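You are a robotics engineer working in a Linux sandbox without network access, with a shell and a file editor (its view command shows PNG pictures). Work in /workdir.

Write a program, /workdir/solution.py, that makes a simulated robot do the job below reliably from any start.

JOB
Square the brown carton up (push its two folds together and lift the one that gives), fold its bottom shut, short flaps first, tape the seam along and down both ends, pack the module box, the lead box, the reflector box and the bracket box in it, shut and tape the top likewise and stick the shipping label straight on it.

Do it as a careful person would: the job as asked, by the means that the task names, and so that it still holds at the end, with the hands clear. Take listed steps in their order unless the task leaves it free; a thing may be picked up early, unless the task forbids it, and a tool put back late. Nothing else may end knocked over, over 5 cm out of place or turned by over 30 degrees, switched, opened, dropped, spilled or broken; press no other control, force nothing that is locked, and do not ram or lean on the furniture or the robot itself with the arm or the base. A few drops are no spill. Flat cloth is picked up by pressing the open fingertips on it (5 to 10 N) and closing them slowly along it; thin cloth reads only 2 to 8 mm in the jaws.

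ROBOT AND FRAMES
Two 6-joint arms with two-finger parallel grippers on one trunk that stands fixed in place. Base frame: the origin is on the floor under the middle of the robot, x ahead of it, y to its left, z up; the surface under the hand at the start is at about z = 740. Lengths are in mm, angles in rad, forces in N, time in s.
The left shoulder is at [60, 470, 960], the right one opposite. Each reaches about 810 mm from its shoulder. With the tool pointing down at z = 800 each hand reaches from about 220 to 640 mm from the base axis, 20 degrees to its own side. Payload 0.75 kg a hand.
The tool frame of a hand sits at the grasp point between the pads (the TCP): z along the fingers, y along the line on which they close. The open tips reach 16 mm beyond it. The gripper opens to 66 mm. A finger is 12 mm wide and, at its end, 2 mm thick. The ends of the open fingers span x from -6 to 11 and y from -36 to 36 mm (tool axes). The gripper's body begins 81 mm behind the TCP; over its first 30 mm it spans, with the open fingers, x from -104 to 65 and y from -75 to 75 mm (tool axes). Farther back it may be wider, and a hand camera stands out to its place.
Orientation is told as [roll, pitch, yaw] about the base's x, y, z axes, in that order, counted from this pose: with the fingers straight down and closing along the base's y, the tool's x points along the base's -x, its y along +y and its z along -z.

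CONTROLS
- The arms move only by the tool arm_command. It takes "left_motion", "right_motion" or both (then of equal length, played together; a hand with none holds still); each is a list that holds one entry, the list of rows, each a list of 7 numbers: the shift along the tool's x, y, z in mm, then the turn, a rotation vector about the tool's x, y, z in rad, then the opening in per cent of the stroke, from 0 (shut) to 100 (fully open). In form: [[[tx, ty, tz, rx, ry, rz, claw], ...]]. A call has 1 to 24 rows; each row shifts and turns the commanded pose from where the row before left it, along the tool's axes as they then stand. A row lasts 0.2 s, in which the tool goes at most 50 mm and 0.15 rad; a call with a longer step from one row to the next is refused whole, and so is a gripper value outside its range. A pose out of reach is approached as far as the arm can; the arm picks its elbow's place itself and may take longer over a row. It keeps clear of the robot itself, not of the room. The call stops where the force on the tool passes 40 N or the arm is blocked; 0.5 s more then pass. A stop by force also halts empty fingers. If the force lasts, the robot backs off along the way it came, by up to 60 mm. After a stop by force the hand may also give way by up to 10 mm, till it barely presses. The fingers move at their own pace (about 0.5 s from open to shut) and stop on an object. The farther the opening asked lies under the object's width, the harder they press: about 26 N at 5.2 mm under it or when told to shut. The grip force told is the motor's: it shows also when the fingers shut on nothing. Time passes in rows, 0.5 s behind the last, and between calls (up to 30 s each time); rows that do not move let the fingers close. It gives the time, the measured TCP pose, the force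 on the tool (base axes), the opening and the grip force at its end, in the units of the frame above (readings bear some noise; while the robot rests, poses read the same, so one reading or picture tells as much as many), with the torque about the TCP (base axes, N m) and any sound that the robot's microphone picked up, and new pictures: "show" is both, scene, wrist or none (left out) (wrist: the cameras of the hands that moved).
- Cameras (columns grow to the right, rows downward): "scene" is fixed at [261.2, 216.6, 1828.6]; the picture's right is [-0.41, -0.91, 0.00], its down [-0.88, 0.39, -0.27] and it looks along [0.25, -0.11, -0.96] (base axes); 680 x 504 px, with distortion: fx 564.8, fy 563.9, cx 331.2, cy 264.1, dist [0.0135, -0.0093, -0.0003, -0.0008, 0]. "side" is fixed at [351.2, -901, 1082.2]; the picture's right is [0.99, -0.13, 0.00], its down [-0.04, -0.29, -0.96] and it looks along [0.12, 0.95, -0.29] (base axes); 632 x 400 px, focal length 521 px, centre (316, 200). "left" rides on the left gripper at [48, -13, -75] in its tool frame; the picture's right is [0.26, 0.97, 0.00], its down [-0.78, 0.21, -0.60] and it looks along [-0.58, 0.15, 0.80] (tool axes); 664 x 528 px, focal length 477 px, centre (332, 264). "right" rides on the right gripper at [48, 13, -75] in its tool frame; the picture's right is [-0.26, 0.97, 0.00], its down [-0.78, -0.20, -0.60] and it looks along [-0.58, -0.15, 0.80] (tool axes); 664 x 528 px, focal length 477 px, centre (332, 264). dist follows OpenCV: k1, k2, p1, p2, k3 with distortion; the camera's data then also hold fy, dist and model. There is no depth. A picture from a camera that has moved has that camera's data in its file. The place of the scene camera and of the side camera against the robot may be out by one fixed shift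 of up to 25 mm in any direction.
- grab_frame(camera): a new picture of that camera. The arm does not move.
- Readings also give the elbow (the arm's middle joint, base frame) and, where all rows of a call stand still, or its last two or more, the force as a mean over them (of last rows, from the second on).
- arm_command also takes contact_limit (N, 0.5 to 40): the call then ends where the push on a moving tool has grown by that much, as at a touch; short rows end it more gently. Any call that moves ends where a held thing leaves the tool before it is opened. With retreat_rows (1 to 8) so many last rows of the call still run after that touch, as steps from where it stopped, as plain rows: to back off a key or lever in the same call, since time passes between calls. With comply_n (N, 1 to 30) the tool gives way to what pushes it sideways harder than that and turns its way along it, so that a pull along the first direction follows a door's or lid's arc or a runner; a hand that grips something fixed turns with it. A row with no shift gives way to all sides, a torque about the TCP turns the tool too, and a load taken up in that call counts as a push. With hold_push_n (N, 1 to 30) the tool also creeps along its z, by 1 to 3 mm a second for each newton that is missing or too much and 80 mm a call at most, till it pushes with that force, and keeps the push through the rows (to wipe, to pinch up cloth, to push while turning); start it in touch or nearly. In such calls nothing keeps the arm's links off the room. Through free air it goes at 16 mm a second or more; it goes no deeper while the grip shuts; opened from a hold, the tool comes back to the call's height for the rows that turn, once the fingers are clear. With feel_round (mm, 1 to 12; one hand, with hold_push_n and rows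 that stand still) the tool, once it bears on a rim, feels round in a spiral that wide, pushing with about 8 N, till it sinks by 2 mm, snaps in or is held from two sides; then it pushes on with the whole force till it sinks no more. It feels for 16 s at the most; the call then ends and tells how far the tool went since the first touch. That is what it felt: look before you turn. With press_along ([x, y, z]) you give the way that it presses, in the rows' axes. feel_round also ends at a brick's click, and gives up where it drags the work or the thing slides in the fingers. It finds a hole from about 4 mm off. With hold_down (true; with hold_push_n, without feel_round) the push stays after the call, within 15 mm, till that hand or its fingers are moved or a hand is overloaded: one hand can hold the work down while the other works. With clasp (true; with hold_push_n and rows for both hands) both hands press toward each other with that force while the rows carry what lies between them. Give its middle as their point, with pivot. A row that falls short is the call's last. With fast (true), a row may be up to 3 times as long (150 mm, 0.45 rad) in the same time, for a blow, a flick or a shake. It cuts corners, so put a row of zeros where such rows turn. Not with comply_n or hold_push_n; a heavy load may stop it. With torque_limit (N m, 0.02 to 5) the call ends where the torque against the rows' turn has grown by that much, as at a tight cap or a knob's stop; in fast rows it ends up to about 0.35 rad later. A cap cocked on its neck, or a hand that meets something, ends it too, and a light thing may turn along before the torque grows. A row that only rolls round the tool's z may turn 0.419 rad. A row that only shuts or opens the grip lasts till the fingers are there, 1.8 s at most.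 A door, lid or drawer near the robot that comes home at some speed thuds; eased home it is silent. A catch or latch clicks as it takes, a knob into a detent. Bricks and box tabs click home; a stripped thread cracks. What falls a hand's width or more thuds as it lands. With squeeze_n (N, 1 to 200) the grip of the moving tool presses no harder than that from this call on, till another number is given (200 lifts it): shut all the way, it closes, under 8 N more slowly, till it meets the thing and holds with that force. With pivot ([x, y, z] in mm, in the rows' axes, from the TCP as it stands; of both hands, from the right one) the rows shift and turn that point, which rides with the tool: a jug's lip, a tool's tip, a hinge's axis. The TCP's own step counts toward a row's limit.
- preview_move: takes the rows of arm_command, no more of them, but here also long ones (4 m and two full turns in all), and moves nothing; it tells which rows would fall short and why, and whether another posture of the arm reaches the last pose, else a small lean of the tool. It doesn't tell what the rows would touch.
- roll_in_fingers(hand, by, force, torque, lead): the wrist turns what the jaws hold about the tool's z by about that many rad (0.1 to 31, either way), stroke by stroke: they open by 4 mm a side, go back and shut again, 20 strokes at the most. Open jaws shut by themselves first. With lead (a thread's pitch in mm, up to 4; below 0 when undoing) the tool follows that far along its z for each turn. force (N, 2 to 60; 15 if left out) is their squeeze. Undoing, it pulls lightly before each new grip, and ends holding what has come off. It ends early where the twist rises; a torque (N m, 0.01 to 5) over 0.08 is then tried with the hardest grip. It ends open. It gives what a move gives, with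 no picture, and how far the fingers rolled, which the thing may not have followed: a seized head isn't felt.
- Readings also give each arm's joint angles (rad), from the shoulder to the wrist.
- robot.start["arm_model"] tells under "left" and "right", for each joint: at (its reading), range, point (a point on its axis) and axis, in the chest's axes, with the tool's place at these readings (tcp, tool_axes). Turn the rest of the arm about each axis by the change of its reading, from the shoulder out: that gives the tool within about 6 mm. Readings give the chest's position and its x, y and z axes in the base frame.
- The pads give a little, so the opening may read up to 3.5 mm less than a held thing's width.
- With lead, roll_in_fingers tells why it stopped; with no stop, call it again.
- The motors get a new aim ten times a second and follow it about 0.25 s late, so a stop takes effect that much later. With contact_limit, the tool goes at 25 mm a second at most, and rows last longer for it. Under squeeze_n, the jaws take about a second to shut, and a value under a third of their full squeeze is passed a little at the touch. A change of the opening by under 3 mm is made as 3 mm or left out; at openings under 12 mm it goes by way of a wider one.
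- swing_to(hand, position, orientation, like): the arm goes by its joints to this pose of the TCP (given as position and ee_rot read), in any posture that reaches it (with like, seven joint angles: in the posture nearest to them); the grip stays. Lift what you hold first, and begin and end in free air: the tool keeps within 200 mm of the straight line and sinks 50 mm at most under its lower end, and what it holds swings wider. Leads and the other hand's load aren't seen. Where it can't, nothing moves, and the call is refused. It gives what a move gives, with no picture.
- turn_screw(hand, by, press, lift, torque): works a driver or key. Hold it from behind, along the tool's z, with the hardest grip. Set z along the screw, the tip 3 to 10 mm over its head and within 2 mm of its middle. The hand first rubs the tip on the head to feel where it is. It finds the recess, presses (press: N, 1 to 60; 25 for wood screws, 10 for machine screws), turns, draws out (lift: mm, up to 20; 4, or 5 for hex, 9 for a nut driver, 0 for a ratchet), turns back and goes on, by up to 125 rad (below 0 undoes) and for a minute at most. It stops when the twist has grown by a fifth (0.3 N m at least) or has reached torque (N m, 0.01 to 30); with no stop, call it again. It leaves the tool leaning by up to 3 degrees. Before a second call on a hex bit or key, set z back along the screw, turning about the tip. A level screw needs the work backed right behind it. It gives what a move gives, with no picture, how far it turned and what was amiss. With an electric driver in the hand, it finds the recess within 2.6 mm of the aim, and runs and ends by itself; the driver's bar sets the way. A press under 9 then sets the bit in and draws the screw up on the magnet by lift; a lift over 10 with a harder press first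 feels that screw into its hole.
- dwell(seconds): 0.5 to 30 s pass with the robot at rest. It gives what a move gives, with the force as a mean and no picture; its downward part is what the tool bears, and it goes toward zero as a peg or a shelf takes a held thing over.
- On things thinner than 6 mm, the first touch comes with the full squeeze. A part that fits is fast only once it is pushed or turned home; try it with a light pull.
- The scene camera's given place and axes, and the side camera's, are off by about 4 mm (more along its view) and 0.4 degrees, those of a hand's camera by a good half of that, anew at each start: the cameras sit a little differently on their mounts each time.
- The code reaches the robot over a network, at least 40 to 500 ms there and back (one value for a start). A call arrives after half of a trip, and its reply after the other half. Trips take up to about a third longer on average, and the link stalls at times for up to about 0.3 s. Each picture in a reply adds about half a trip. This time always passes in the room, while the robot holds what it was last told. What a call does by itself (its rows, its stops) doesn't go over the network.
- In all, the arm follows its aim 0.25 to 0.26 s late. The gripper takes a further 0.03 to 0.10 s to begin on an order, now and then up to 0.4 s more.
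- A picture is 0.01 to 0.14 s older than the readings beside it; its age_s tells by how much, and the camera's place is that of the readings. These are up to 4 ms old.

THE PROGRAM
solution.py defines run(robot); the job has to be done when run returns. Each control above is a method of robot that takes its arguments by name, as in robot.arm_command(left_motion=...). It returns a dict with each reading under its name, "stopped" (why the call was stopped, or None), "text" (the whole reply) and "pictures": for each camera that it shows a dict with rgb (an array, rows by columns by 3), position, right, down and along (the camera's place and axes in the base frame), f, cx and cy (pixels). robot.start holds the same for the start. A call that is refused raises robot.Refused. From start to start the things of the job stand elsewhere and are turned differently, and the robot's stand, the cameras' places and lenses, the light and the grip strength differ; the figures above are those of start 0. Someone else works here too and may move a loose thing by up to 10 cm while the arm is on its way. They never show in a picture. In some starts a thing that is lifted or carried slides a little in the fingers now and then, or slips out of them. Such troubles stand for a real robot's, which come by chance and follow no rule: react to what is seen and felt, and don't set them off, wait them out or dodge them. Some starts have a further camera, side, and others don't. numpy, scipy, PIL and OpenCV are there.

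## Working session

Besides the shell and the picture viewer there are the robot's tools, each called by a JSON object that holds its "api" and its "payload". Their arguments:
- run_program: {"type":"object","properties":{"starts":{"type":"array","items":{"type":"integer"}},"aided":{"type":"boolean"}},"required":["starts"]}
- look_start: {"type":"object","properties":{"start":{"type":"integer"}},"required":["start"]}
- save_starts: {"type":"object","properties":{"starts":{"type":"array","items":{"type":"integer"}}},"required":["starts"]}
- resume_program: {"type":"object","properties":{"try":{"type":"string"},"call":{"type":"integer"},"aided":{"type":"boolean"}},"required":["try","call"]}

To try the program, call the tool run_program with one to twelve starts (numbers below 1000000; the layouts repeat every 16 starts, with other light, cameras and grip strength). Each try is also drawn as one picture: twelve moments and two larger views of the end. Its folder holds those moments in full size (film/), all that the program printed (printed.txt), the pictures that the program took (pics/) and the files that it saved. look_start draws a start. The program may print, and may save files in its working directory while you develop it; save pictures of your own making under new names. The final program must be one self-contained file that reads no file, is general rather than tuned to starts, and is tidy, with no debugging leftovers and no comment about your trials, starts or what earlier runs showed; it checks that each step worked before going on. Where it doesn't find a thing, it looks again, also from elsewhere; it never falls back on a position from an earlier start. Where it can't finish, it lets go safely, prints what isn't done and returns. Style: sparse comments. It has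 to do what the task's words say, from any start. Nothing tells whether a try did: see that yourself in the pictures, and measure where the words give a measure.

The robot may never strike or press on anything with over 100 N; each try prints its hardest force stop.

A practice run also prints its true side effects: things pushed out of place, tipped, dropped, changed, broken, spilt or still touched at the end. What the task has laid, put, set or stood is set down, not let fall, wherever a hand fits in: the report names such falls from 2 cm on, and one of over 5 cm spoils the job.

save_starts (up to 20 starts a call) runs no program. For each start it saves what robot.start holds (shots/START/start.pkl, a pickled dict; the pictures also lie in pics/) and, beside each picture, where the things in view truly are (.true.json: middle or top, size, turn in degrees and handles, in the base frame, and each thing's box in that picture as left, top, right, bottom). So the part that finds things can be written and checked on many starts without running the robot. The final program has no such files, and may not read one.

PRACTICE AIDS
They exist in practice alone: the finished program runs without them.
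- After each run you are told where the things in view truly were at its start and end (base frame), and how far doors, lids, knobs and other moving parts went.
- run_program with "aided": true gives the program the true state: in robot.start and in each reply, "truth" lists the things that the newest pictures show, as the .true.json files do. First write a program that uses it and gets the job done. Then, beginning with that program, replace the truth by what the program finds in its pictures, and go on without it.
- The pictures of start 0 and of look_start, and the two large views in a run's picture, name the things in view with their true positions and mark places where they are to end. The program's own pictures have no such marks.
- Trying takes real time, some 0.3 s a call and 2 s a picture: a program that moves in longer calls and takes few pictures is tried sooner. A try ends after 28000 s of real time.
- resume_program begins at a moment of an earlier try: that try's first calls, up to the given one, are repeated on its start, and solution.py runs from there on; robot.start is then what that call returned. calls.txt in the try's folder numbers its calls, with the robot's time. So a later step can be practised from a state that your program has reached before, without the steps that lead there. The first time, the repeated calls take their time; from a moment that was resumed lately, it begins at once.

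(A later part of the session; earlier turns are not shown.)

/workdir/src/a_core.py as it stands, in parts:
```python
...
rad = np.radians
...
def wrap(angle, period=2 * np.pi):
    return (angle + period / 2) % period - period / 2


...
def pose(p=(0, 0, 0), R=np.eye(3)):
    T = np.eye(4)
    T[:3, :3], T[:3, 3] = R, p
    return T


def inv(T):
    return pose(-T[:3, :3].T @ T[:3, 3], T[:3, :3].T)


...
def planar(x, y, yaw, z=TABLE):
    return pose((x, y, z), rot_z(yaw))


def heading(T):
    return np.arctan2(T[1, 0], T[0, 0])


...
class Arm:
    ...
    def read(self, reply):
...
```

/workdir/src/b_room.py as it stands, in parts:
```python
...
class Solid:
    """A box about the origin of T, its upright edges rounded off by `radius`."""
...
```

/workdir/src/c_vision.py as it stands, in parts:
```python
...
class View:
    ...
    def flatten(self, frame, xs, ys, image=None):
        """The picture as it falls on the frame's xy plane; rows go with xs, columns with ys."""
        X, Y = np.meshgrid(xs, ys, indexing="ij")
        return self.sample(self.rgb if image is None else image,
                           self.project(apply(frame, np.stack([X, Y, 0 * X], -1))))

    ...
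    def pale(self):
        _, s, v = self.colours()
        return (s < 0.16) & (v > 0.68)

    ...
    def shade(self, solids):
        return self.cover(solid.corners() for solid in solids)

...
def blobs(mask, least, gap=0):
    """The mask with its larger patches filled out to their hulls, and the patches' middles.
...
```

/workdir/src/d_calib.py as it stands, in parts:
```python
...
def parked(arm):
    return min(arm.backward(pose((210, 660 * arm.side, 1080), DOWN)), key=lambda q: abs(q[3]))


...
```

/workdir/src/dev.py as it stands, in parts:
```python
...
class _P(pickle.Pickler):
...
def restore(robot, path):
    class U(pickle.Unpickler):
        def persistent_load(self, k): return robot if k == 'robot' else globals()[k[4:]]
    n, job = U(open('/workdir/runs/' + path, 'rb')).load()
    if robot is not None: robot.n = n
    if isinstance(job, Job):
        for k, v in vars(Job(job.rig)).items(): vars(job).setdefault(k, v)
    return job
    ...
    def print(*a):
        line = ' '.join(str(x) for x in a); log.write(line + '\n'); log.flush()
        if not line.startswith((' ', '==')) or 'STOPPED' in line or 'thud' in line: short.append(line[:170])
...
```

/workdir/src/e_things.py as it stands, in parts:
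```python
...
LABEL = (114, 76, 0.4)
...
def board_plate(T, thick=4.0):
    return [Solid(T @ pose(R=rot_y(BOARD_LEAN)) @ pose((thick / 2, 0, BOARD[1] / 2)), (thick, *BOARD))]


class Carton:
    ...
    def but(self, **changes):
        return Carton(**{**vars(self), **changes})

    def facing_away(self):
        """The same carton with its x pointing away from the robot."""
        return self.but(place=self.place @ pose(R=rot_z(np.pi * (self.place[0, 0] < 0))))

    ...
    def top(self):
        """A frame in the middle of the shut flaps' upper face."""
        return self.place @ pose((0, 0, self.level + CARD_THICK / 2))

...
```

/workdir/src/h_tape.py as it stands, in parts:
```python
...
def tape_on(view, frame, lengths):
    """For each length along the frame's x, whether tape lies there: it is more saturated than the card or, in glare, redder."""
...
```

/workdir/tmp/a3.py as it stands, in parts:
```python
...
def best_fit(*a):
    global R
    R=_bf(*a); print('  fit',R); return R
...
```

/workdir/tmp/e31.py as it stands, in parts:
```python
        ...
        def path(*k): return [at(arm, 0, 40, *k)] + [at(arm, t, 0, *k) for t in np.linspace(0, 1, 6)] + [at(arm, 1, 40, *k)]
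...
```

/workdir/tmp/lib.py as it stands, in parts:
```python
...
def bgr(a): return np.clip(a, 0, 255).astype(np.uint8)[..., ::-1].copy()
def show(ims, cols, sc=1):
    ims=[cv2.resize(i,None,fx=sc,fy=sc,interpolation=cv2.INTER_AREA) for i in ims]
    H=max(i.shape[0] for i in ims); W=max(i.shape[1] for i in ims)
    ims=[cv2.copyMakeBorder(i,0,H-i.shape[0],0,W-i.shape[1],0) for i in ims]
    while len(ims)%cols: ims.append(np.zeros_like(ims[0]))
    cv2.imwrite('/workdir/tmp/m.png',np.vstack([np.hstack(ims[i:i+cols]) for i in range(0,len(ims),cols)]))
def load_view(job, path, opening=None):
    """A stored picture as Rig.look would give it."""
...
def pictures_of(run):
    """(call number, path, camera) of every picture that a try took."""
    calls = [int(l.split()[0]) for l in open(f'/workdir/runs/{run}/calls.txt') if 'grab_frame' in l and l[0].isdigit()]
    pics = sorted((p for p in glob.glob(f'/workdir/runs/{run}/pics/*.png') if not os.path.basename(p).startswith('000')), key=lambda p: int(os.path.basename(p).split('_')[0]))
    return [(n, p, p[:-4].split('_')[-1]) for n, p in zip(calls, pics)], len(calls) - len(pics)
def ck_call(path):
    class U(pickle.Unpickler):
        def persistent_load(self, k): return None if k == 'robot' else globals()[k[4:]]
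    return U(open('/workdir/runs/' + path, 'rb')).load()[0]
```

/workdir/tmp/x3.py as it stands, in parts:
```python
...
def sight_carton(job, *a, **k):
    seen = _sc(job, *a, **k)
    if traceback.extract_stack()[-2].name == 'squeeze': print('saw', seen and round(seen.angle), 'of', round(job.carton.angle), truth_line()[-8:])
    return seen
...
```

```bash
cd /workdir && sed -n '329,352p' runs/126_start115/calls.txt | tr '\n' ';'; cat src/k_run.py; grep -n "def survey_seam" -A16 src/*.py; cat > tmp/t7.py <<'E'
exec(open('/workdir/tmp/lib.py').read())
job = restore(None, '126_start115/ck_06_fold_long_flaps.pkl')
for a in job.rig.arms: a.aim = parked(a); a.joints = parked(a)
pics,_ = pictures_of('126_start115')
ims=[]
for n,p,c in pics:
    if n in (348,349,429,430,511,512,604,605):
        v = load_view(job, p)
        xy = {348:(402,11,-38),349:(402,11,-38),429:(401,16,-38),430:(401,16,-38),511:(401,16,-38),512:(401,16,-38)}.get(n,(347,15,-29))
        c = job.sight_carton(v,[job.carton.but(place=planar(xy[0],xy[1],rad(xy[2])),long=80.0)],('long',))
        t = tape_on(v, c.top(), np.arange(-102.0,103,3))
        print(n,p[-14:],c.long,t.mean(), ''.join('#' if x else '.' for x in t))
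        ims.append(bgr(v.flatten(c.top(), np.arange(-130,130,0.7), np.arange(-90,90,0.7))))
show(ims,4,1)
E
python3 tmp/t7.py
```

```text
329 781.0 s arm_command;330 784.2 s arm_command;331 787.4 s arm_command;332 792.4 s arm_command;333 792.5 s grab_frame;334 792.6 s grab_frame;335 794.0 s arm_command;336 795.0 s arm_command;337 796.6 s swing_to;338 800.6 s arm_command;339 804.4 s arm_command;340 805.8 s arm_command;341 807.4 s arm_command;342 808.8 s swing_to;343 810.1 s swing_to;344 811.4 s swing_to;345 813.3 s swing_to;346 815.2 s swing_to;347 817.0 s swing_to;348 817.1 s grab_frame;349 817.8 s grab_frame;350 818.0 s grab_frame;351 820.5 s swing_to;352 822.4 s swing_to;

# ---------------------------------------------------------------- the whole job

def back_off(job):
    """Takes each hand away from what it may be touching."""
    rig = job.rig
    for arm in rig.arms:
        if arm in job.held and job.held[arm][0] != "label" and arm.width < 12:
            job.lose(arm)
        arm.load = arm.load[:1] * (arm in job.held)
        here, solids = arm.place(), job.solids() + [job.carton.bulk()] if job.board is not None else []
        if room([here], np.vstack([OPEN_HAND, arm.carried]), solids + [TOP]) < 25:
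            for back, up in ((45, 45), (45, 10), (20, 40), (15, 0)):
                try:
                    rig.move(arm, here @ pose((0, 0, -back / 3)), shifted(here @ pose((0, 0, -back)), up * EZ), step=8)
                    break
                except (Failed, rig.robot.Refused):
                    continue


def attempt(job, step, *arguments, tries=4):
    for left in range(tries, 0, -1):
        try:
            for arm in [arm for arm, (name, _) in job.held.items() if name != "label"]:
                job.put_back(arm)
            return step(job, *arguments)
        except Exception as trouble:
            print(f"{step.__name__.replace('_', ' ')}: {trouble}")
            back_off(job)
            if left == 1:
                raise


def stand_back(job):
    """Leaves both hands empty and clear."""
    for arm in job.rig.arms:
        try:
            if arm in job.held:
                job.put_back(arm)
            if job.board is not None:
                job.park(arm)
        except Exception as trouble:
            print(f"standing back: {trouble}")


STEPS = [("finding the things", [(calibrate,), (take_stock,)]),
         ("squaring the carton", [(open_flat,), (stand_up,), (make_square,)]),
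         ("shutting the bottom", [(fold_short_flaps,), (fold_long_flaps,)]),
         ("taping the bottom", [(tape_seam,)]),
         ("packing", [(turn_over,), (spread_flaps,), (pack, "module box"), (shove_module,),
                      (pack, "lead box"), (pack, "reflector box"), (pack, "bracket box")]),
         ("shutting the top", [(fold_short_flaps,), (fold_long_flaps,)]),
         ("taping the top", [(tape_seam,)]),
         ("labelling", [(stick_label,)]),
         ("putting the tape gun back", [(return_gun,)])]


def run(robot):
    job = Job(Rig(robot))
    for n, (_, steps) in enumerate(STEPS):
        try:
            for step in steps:
                attempt(job, *step)
        except Exception:
            print("Not done:", ", ".join(name for name, _ in STEPS[n:]))
            break
    stand_back(job)
src/g_zgun.py:8:def survey_seam(job, **options):
src/g_zgun.py-9-    job.survey(*(job.carton.but(long=fold) for fold in (50.0, 90.0)), free=("long",), **options)
src/g_zgun.py-10-
src/g_zgun.py-11-
src/g_zgun.py-12-def astray(gun, place):
src/g_zgun.py-13-    distance, turn = apart(gun, place)
src/g_zgun.py-14-    return distance > 25 or turn > rad(14)
src/g_zgun.py-15-
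src/g_zgun.py-16-
src/g_zgun.py-17-def plan_relay(job, target):
src/g_zgun.py-18-    """The right hand's way to lift the gun by the end of its handle till it hangs, and to lay it at this place,
src/g_zgun.py-19-    swinging it about its nose. Laid down the other way, it changes face."""
src/g_zgun.py-20-    here, solids = job.places["tape gun"], job.solids("tape gun") + [job.carton.bulk()]
src/g_zgun.py-21-    first, last = apply(here, HANDLE_END), apply(target, HANDLE_END)
src/g_zgun.py-22-    swings = np.linspace(rad(3), rad(55), 9)
src/g_zgun.py-23-    arc = [last + GUN_HANG * (target[:3, 0] * (np.sin(swings[-1]) - np.sin(a)) + np.cos(a) * EZ) - 20 * EZ for a in swings]
src/g_zgun.py-24-    over = [vec(*point[:2], TABLE + GUN_HANG + 25) for point in (first, arc[0])]
348 /384_scene.png 78.2221411538966 0.6811594202898551 ###############################################......................
349 /385_scene.png 77.6828004677503 0.6521739130434783 #############################################........................
429 /466_scene.png 76.19751234709342 0.6666666666666666 ##############################################.......................
430 /467_scene.png 75.86129119035384 0.6666666666666666 ##############################################.......................
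511 /549_scene.png 75.0509598964068 0.6666666666666666 ##############################################.......................
512 /550_scene.png 74.66363520638846 0.6811594202898551 ###############################################......................
604 /643_scene.png 75.52793294373942 0.9710144927536232 ###################################################################..
605 /644_scene.png 75.70657588205204 0.9855072463768116 ####################################################################.
```

View /workdir/tmp/m.png

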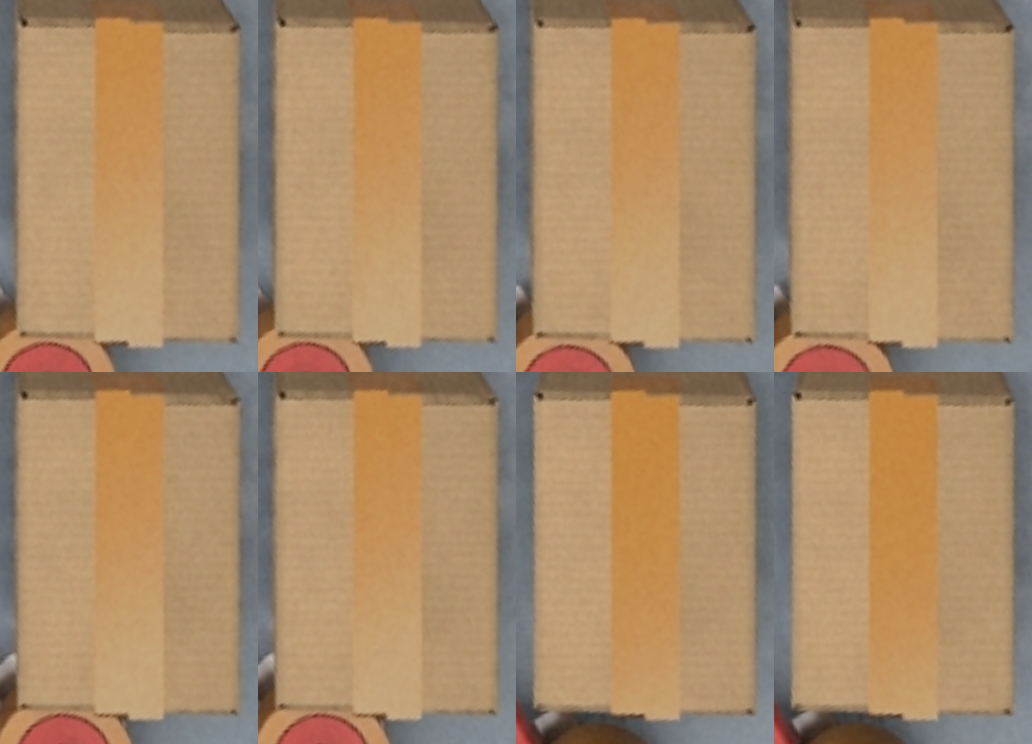

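```bash
cd /workdir && cat tmp/t6.py; grep -n "seam_taped" -B22 -A14 src/g_flaps.py
```

```text
exec(open('tmp/lib.py').read())
def stats(job, view, top):
    red, green, blue = view.rgb.transpose(2, 0, 1); L=np.arange(-102.0, 103, 3); out=[]
    for image in ((red - blue) / (red + 1), (red - green) / np.maximum(red - blue, 1), red):
        strip, beside = (np.median(view.flatten(top, L, ys, image), axis=1) for ys in (np.arange(-9.0, 10, 2), np.r_[-58:-43:2.0, 44:59:2.0]))
        out.append(np.percentile(strip/np.median(beside), (5, 50, 95)))
    return ' '.join('/'.join('%.2f'%v for v in o) for o in out) + ' taped %.2f'%tape_on(view, top, L).mean()
for r in sorted(glob.glob('runs/118_start*')+glob.glob('runs/120_start*')+glob.glob('runs/126_start*')):
    r=r[5:]; P,_=pictures_of(r); row=r
    for ck in ('ck_07_tape_seam','ck_08_turn_over'):
        p=f'{r}/{ck}.pkl'
        if not os.path.exists('runs/'+p): continue
        job=restore(None,p); n=ck_call(p)
        pic=[q for k,q,c in P if k<=n and c=='scene'][-1]
        row+=' | '+stats(job, load_view(job,pic), job.carton.but(level=BOTTOM_UP).top())
    print(row)
job=restore(None,'126_start109/ck_failed.pkl')
for pic,pl in (('445',(400,43,-8)),('497',(396,51,-6))):
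    print(pic, stats(job, load_view(job,f'126_start109/pics/{pic}_scene.png'), job.carton.but(place=planar(pl[0],pl[1],rad(pl[2]))).top()))
225-             + [(*step, -4) for step in rising + [(215, a, 0) for a in np.linspace(0, np.pi, 32)] + sinking]
226-             + [(*sinking[-1], out) for out in (-4, 0, 6, 16, 30)])
227-    check(place[0, 3] < job.board[0, 3] - 140, "the carton stands too near the board")
228-
229-    def hand(arm, sense, roll, z, turn, tilt, out):
230-        R = stance(-90 * arm.side, 90 - tilt, roll)
231-        return place @ pose(z * EZ, rot_y(sense * turn)) @ touch(arm.side * (WIDTH / 2 + CARD_THICK) * EY, arm.side * EY, R, out)
232-
233-    def plan(sense):
234-        rated = {arm: rate(arm, [(0, [hand(arm, sense, roll, *step) for step in steps[::5] + steps[-1:]], roll) for roll in (0, 180)],
235-                           OPEN_HAND, job.solids() + [TOP]) for arm in job.rig.arms}
236-        cost = sum(cost for cost, _, _ in rated.values()) / 3
237-        return cost, (cost, {arm: (posture, [hand(arm, sense, roll, *step) for step in steps],
238-                                   [[(place[:3, 1] * arm.side * 6 * (out < -3), TIP)] for *_, out in steps])
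239-                             for arm, (_, roll, posture) in rated.items()})
240-
241-    return cheapest(plan, [(0, 1), (0, -1)])
242-
243-
244-def turn_over(job):
245-    """Either way up the carton has the same outline; the tape tells which side is on top."""
246-    job.survey()
247:    if seam_taped(job) > 0.5:
248-        arrange(job, lambda carton: plan_flip(job, carton)[0], (-10, 5, -22), 35)
249-        _, plans = plan_flip(job, job.carton)
250-        for arm, (posture, _, _) in plans.items():
251-            job.go(arm, posture, 56)
252-        job.glance()
253-        job.rig.play({arm: plan[1] for arm, plan in plans.items()}, loads={arm: plan[2] for arm, plan in plans.items()})
254-        job.survey()
255:        check(seam_taped(job) < 0.5, "the carton is not turned over")
256-    job.carton = Carton(job.carton.place, UPRIGHT)
```

```bash
cd /workdir && cat > tmp/t8.py <<'E'
exec(open('/workdir/tmp/lib.py').read())
job = restore(None, '126_start122/ck_failed.pkl')
for a in job.rig.arms: a.aim = parked(a); a.joints = parked(a)
ims=[]
for p in ('822','836','837','868'):
    v = load_view(job, f'126_start122/pics/{p}_scene.png')
    ims.append(bgr(v.rgb)[100:330,180:450])
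ims.append(bgr(v.flatten(job.carton.top(), np.arange(-130,130,0.5), np.arange(-90,90,0.5))))
show([cv2.resize(i,None,fx=2,fy=2,interpolation=cv2.INTER_CUBIC) for i in ims[:4]]+ims[4:],3,1)
E
python3 tmp/t8.py; grep -n "" runs/126_start122/calls.txt | sed -n 773,810p | cut -d: -f2 | tr '\n' ';'
```

```text
773 1989.0 s grab_frame;774 1991.2 s arm_command;775 1993.2 s swing_to;776 1995.0 s swing_to;777 1996.9 s swing_to;778 1998.1 s swing_to;779 1998.4 s grab_frame;780 2000.2 s arm_command;781 2001.2 s arm_command;782 2002.3 s arm_command;783 2003.3 s arm_command;784 2005.2 s arm_command;785 2006.8 s arm_command;786 2010.7 s arm_command;787 2014.3 s arm_command;788 2016.7 s swing_to;789 2018.9 s swing_to;790 2019.9 s arm_command;791 2021.0 s arm_command;792 2022.0 s arm_command;793 2022.3 s grab_frame;794 2022.9 s grab_frame;795 2025.7 s arm_command;796 2028.7 s arm_command;797 2030.5 s arm_command;798 2032.2 s swing_to;799 2033.9 s swing_to;800 2035.6 s swing_to;801 2037.2 s arm_command;802 2038.7 s arm_command;803 2039.9 s arm_command;804 2041.8 s arm_command;805 2044.2 s arm_command;806 2046.3 s arm_command;807 2048.1 s arm_command;808 2049.3 s arm_command;809 2051.2 s swing_to;810 2053.1 s swing_to;
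```

View /workdir/tmp/m.png

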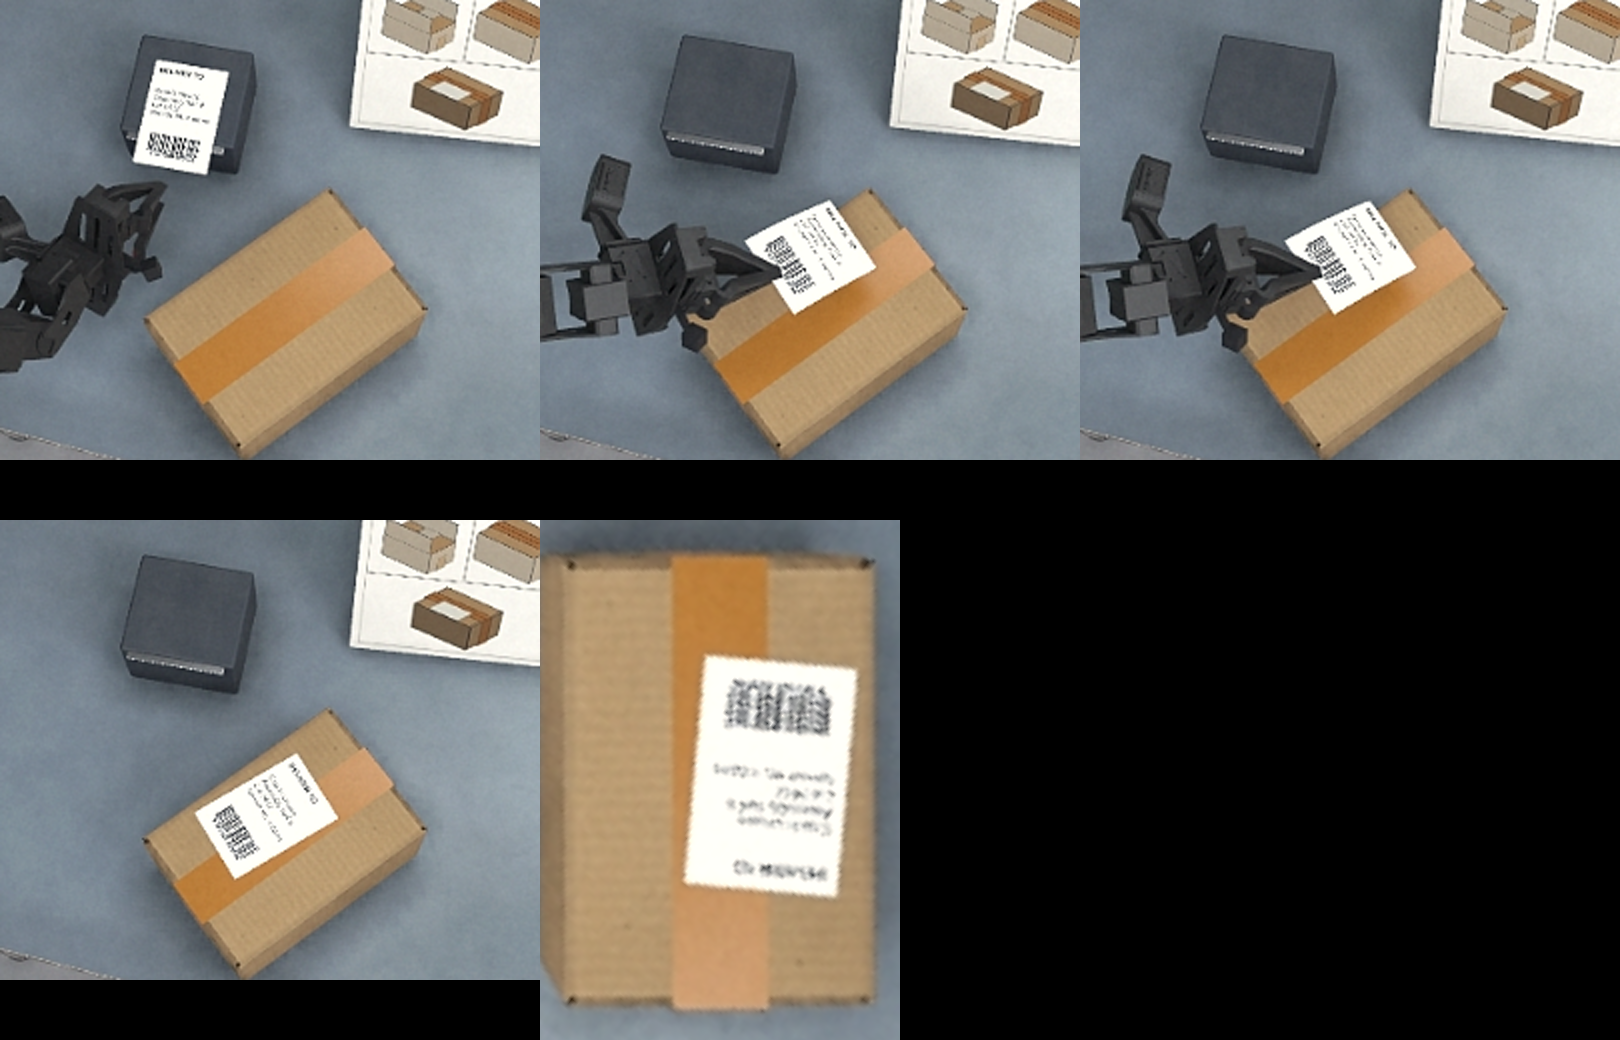

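```bash
cd /workdir && cat > tmp/t8.py <<'E'
exec(open('/workdir/tmp/lib.py').read())
ims=[]
for r in sorted(glob.glob('runs/118_start*')+glob.glob('runs/120_start*')+glob.glob('runs/126_start*')):
    r=r[5:]
    p=[q for q in (f'{r}/ck_18_stick_label.pkl', f'{r}/ck_failed.pkl') if os.path.exists('runs/'+q)]
    if not os.path.exists(f'runs/{r}/ck_17_tape_seam.pkl'): continue
    job=restore(None,p[0]); n=ck_call(p[0]); n0=ck_call(f'{r}/ck_17_tape_seam.pkl')
    if job.label is None: continue
    P,_=pictures_of(r)
    S=[(k,q) for k,q,c in P if n0<k<=n and c=='scene']
    v=load_view(job,S[-1][1])
    top=job.carton.top()
    hidden=v.shade(board_plate(job.board))
    fit,share,x=best_fit(v, blobs(v.pale()&~hidden,300)[0], hidden, lambda u:[Solid(job.label@planar(*u,0),LABEL)],[np.zeros(3)],(8,8,0.2))
    rel=inv(top)@job.label@planar(*x,0)
    held=[q for (k,q),(k0,_) in zip(S[1:],S) if k==k0+1][0]
    hv=load_view(job,held)
    print(r, 'angle %.1f'%np.degrees(wrap(heading(rel),np.pi)), 'off', x[:2], 'fit %.2f'%fit, 'spot yaw %.0f'%np.degrees(heading(job.label)), 'y %.0f'%(inv(job.carton.facing_away().top())@job.label)[1,3], held[-14:])
    im=bgr(hv.flatten(job.label@pose((0,0,50)), np.arange(-110,90,0.9), np.arange(-70,70,0.9)))
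    cv2.putText(im,'%s %.1f'%(r[-3:],np.degrees(wrap(heading(rel),np.pi))),(2,14),0,0.5,(0,255,255),1)
    ims.append(im)
show(ims,10,1)
E
python3 tmp/t8.py
```

```text
118_start84 angle -0.4 off [-1.   0.8] fit 0.98 spot yaw -39 y 31 /851_scene.png
118_start85 angle -0.7 off [-0.  -1.4] fit 0.98 spot yaw -27 y 31 /853_scene.png
118_start86 angle -0.7 off [-4.1  0.9] fit 0.97 spot yaw -40 y 31 /847_scene.png
118_start87 angle 0.4 off [0.4 0.4] fit 0.98 spot yaw -40 y 31 /862_scene.png
118_start88 angle -0.1 off [0.7 1.5] fit 0.98 spot yaw -40 y 31 /856_scene.png
118_start89 angle -0.2 off [-1.   0.6] fit 0.97 spot yaw -39 y 31 /775_scene.png
118_start90 angle -4.8 off [-2.1 -2. ] fit 0.98 spot yaw -40 y 31 /821_scene.png
118_start91 angle -0.0 off [ 0.5 -0.3] fit 0.98 spot yaw -37 y -31 /798_scene.png
118_start92 angle -0.5 off [-0.2  0.4] fit 0.99 spot yaw -39 y 31 /777_scene.png
118_start93 angle -0.4 off [-0.1  2.3] fit 0.98 spot yaw -40 y 31 /856_scene.png
118_start94 angle -0.4 off [-0.9 -0.4] fit 0.98 spot yaw -38 y 31 /920_scene.png
118_start95 angle -0.1 off [-0.1  0.6] fit 0.98 spot yaw -40 y 31 /812_scene.png
120_start100 angle -0.2 off [-1.9  2.7] fit 0.98 spot yaw -40 y 31 /822_scene.png
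120_start101 angle 0.0 off [-0.5  1.2] fit 0.98 spot yaw -32 y 31 /868_scene.png
120_start102 angle -0.2 off [-1.8  1. ] fit 0.98 spot yaw -40 y 31 /795_scene.png
120_start105 angle -0.5 off [-0.9  0.1] fit 0.96 spot yaw -38 y -31 /786_scene.png
120_start107 angle -0.1 off [0.1 0.9] fit 0.95 spot yaw -40 y 31 /836_scene.png
120_start96 angle -0.8 off [-1.9 -3.5] fit 0.98 spot yaw -39 y 31 /795_scene.png
120_start97 angle -0.8 off [-0.1 -2.5] fit 0.98 spot yaw -40 y 31 /763_scene.png
120_start98 angle 0.2 off [-0.4 -0.6] fit 0.98 spot yaw -39 y 31 /810_scene.png
126_start108 angle -0.5 off [-1.3  1.2] fit 0.98 spot yaw -39 y 31 /836_scene.png
126_start110 angle -0.1 off [-0.4  0.8] fit 0.98 spot yaw -40 y 31 /779_scene.png
126_start111 angle 0.2 off [0.2 1. ] fit 0.98 spot yaw -40 y 31 /796_scene.png
126_start112 angle 0.3 off [-1.8  1.3] fit 0.97 spot yaw -40 y 31 /839_scene.png
126_start113 angle 0.2 off [0.6 1.9] fit 0.99 spot yaw -35 y 31 /766_scene.png
126_start115 angle -0.2 off [-0.6 -0.8] fit 0.99 spot yaw -32 y 31 1100_scene.png
126_start117 angle 0.3 off [-0.3  1.9] fit 0.98 spot yaw -32 y 31 /868_scene.png
126_start118 angle 0.2 off [-2.   0.9] fit 0.98 spot yaw -40 y 31 /821_scene.png
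126_start122 angle -5.5 off [-2.5 -4.7] fit 0.97 spot yaw -39 y 31 /837_scene.png
126_start135 angle -0.3 off [-0.4 -0. ] fit 0.99 spot yaw -39 y 31 /852_scene.png
```

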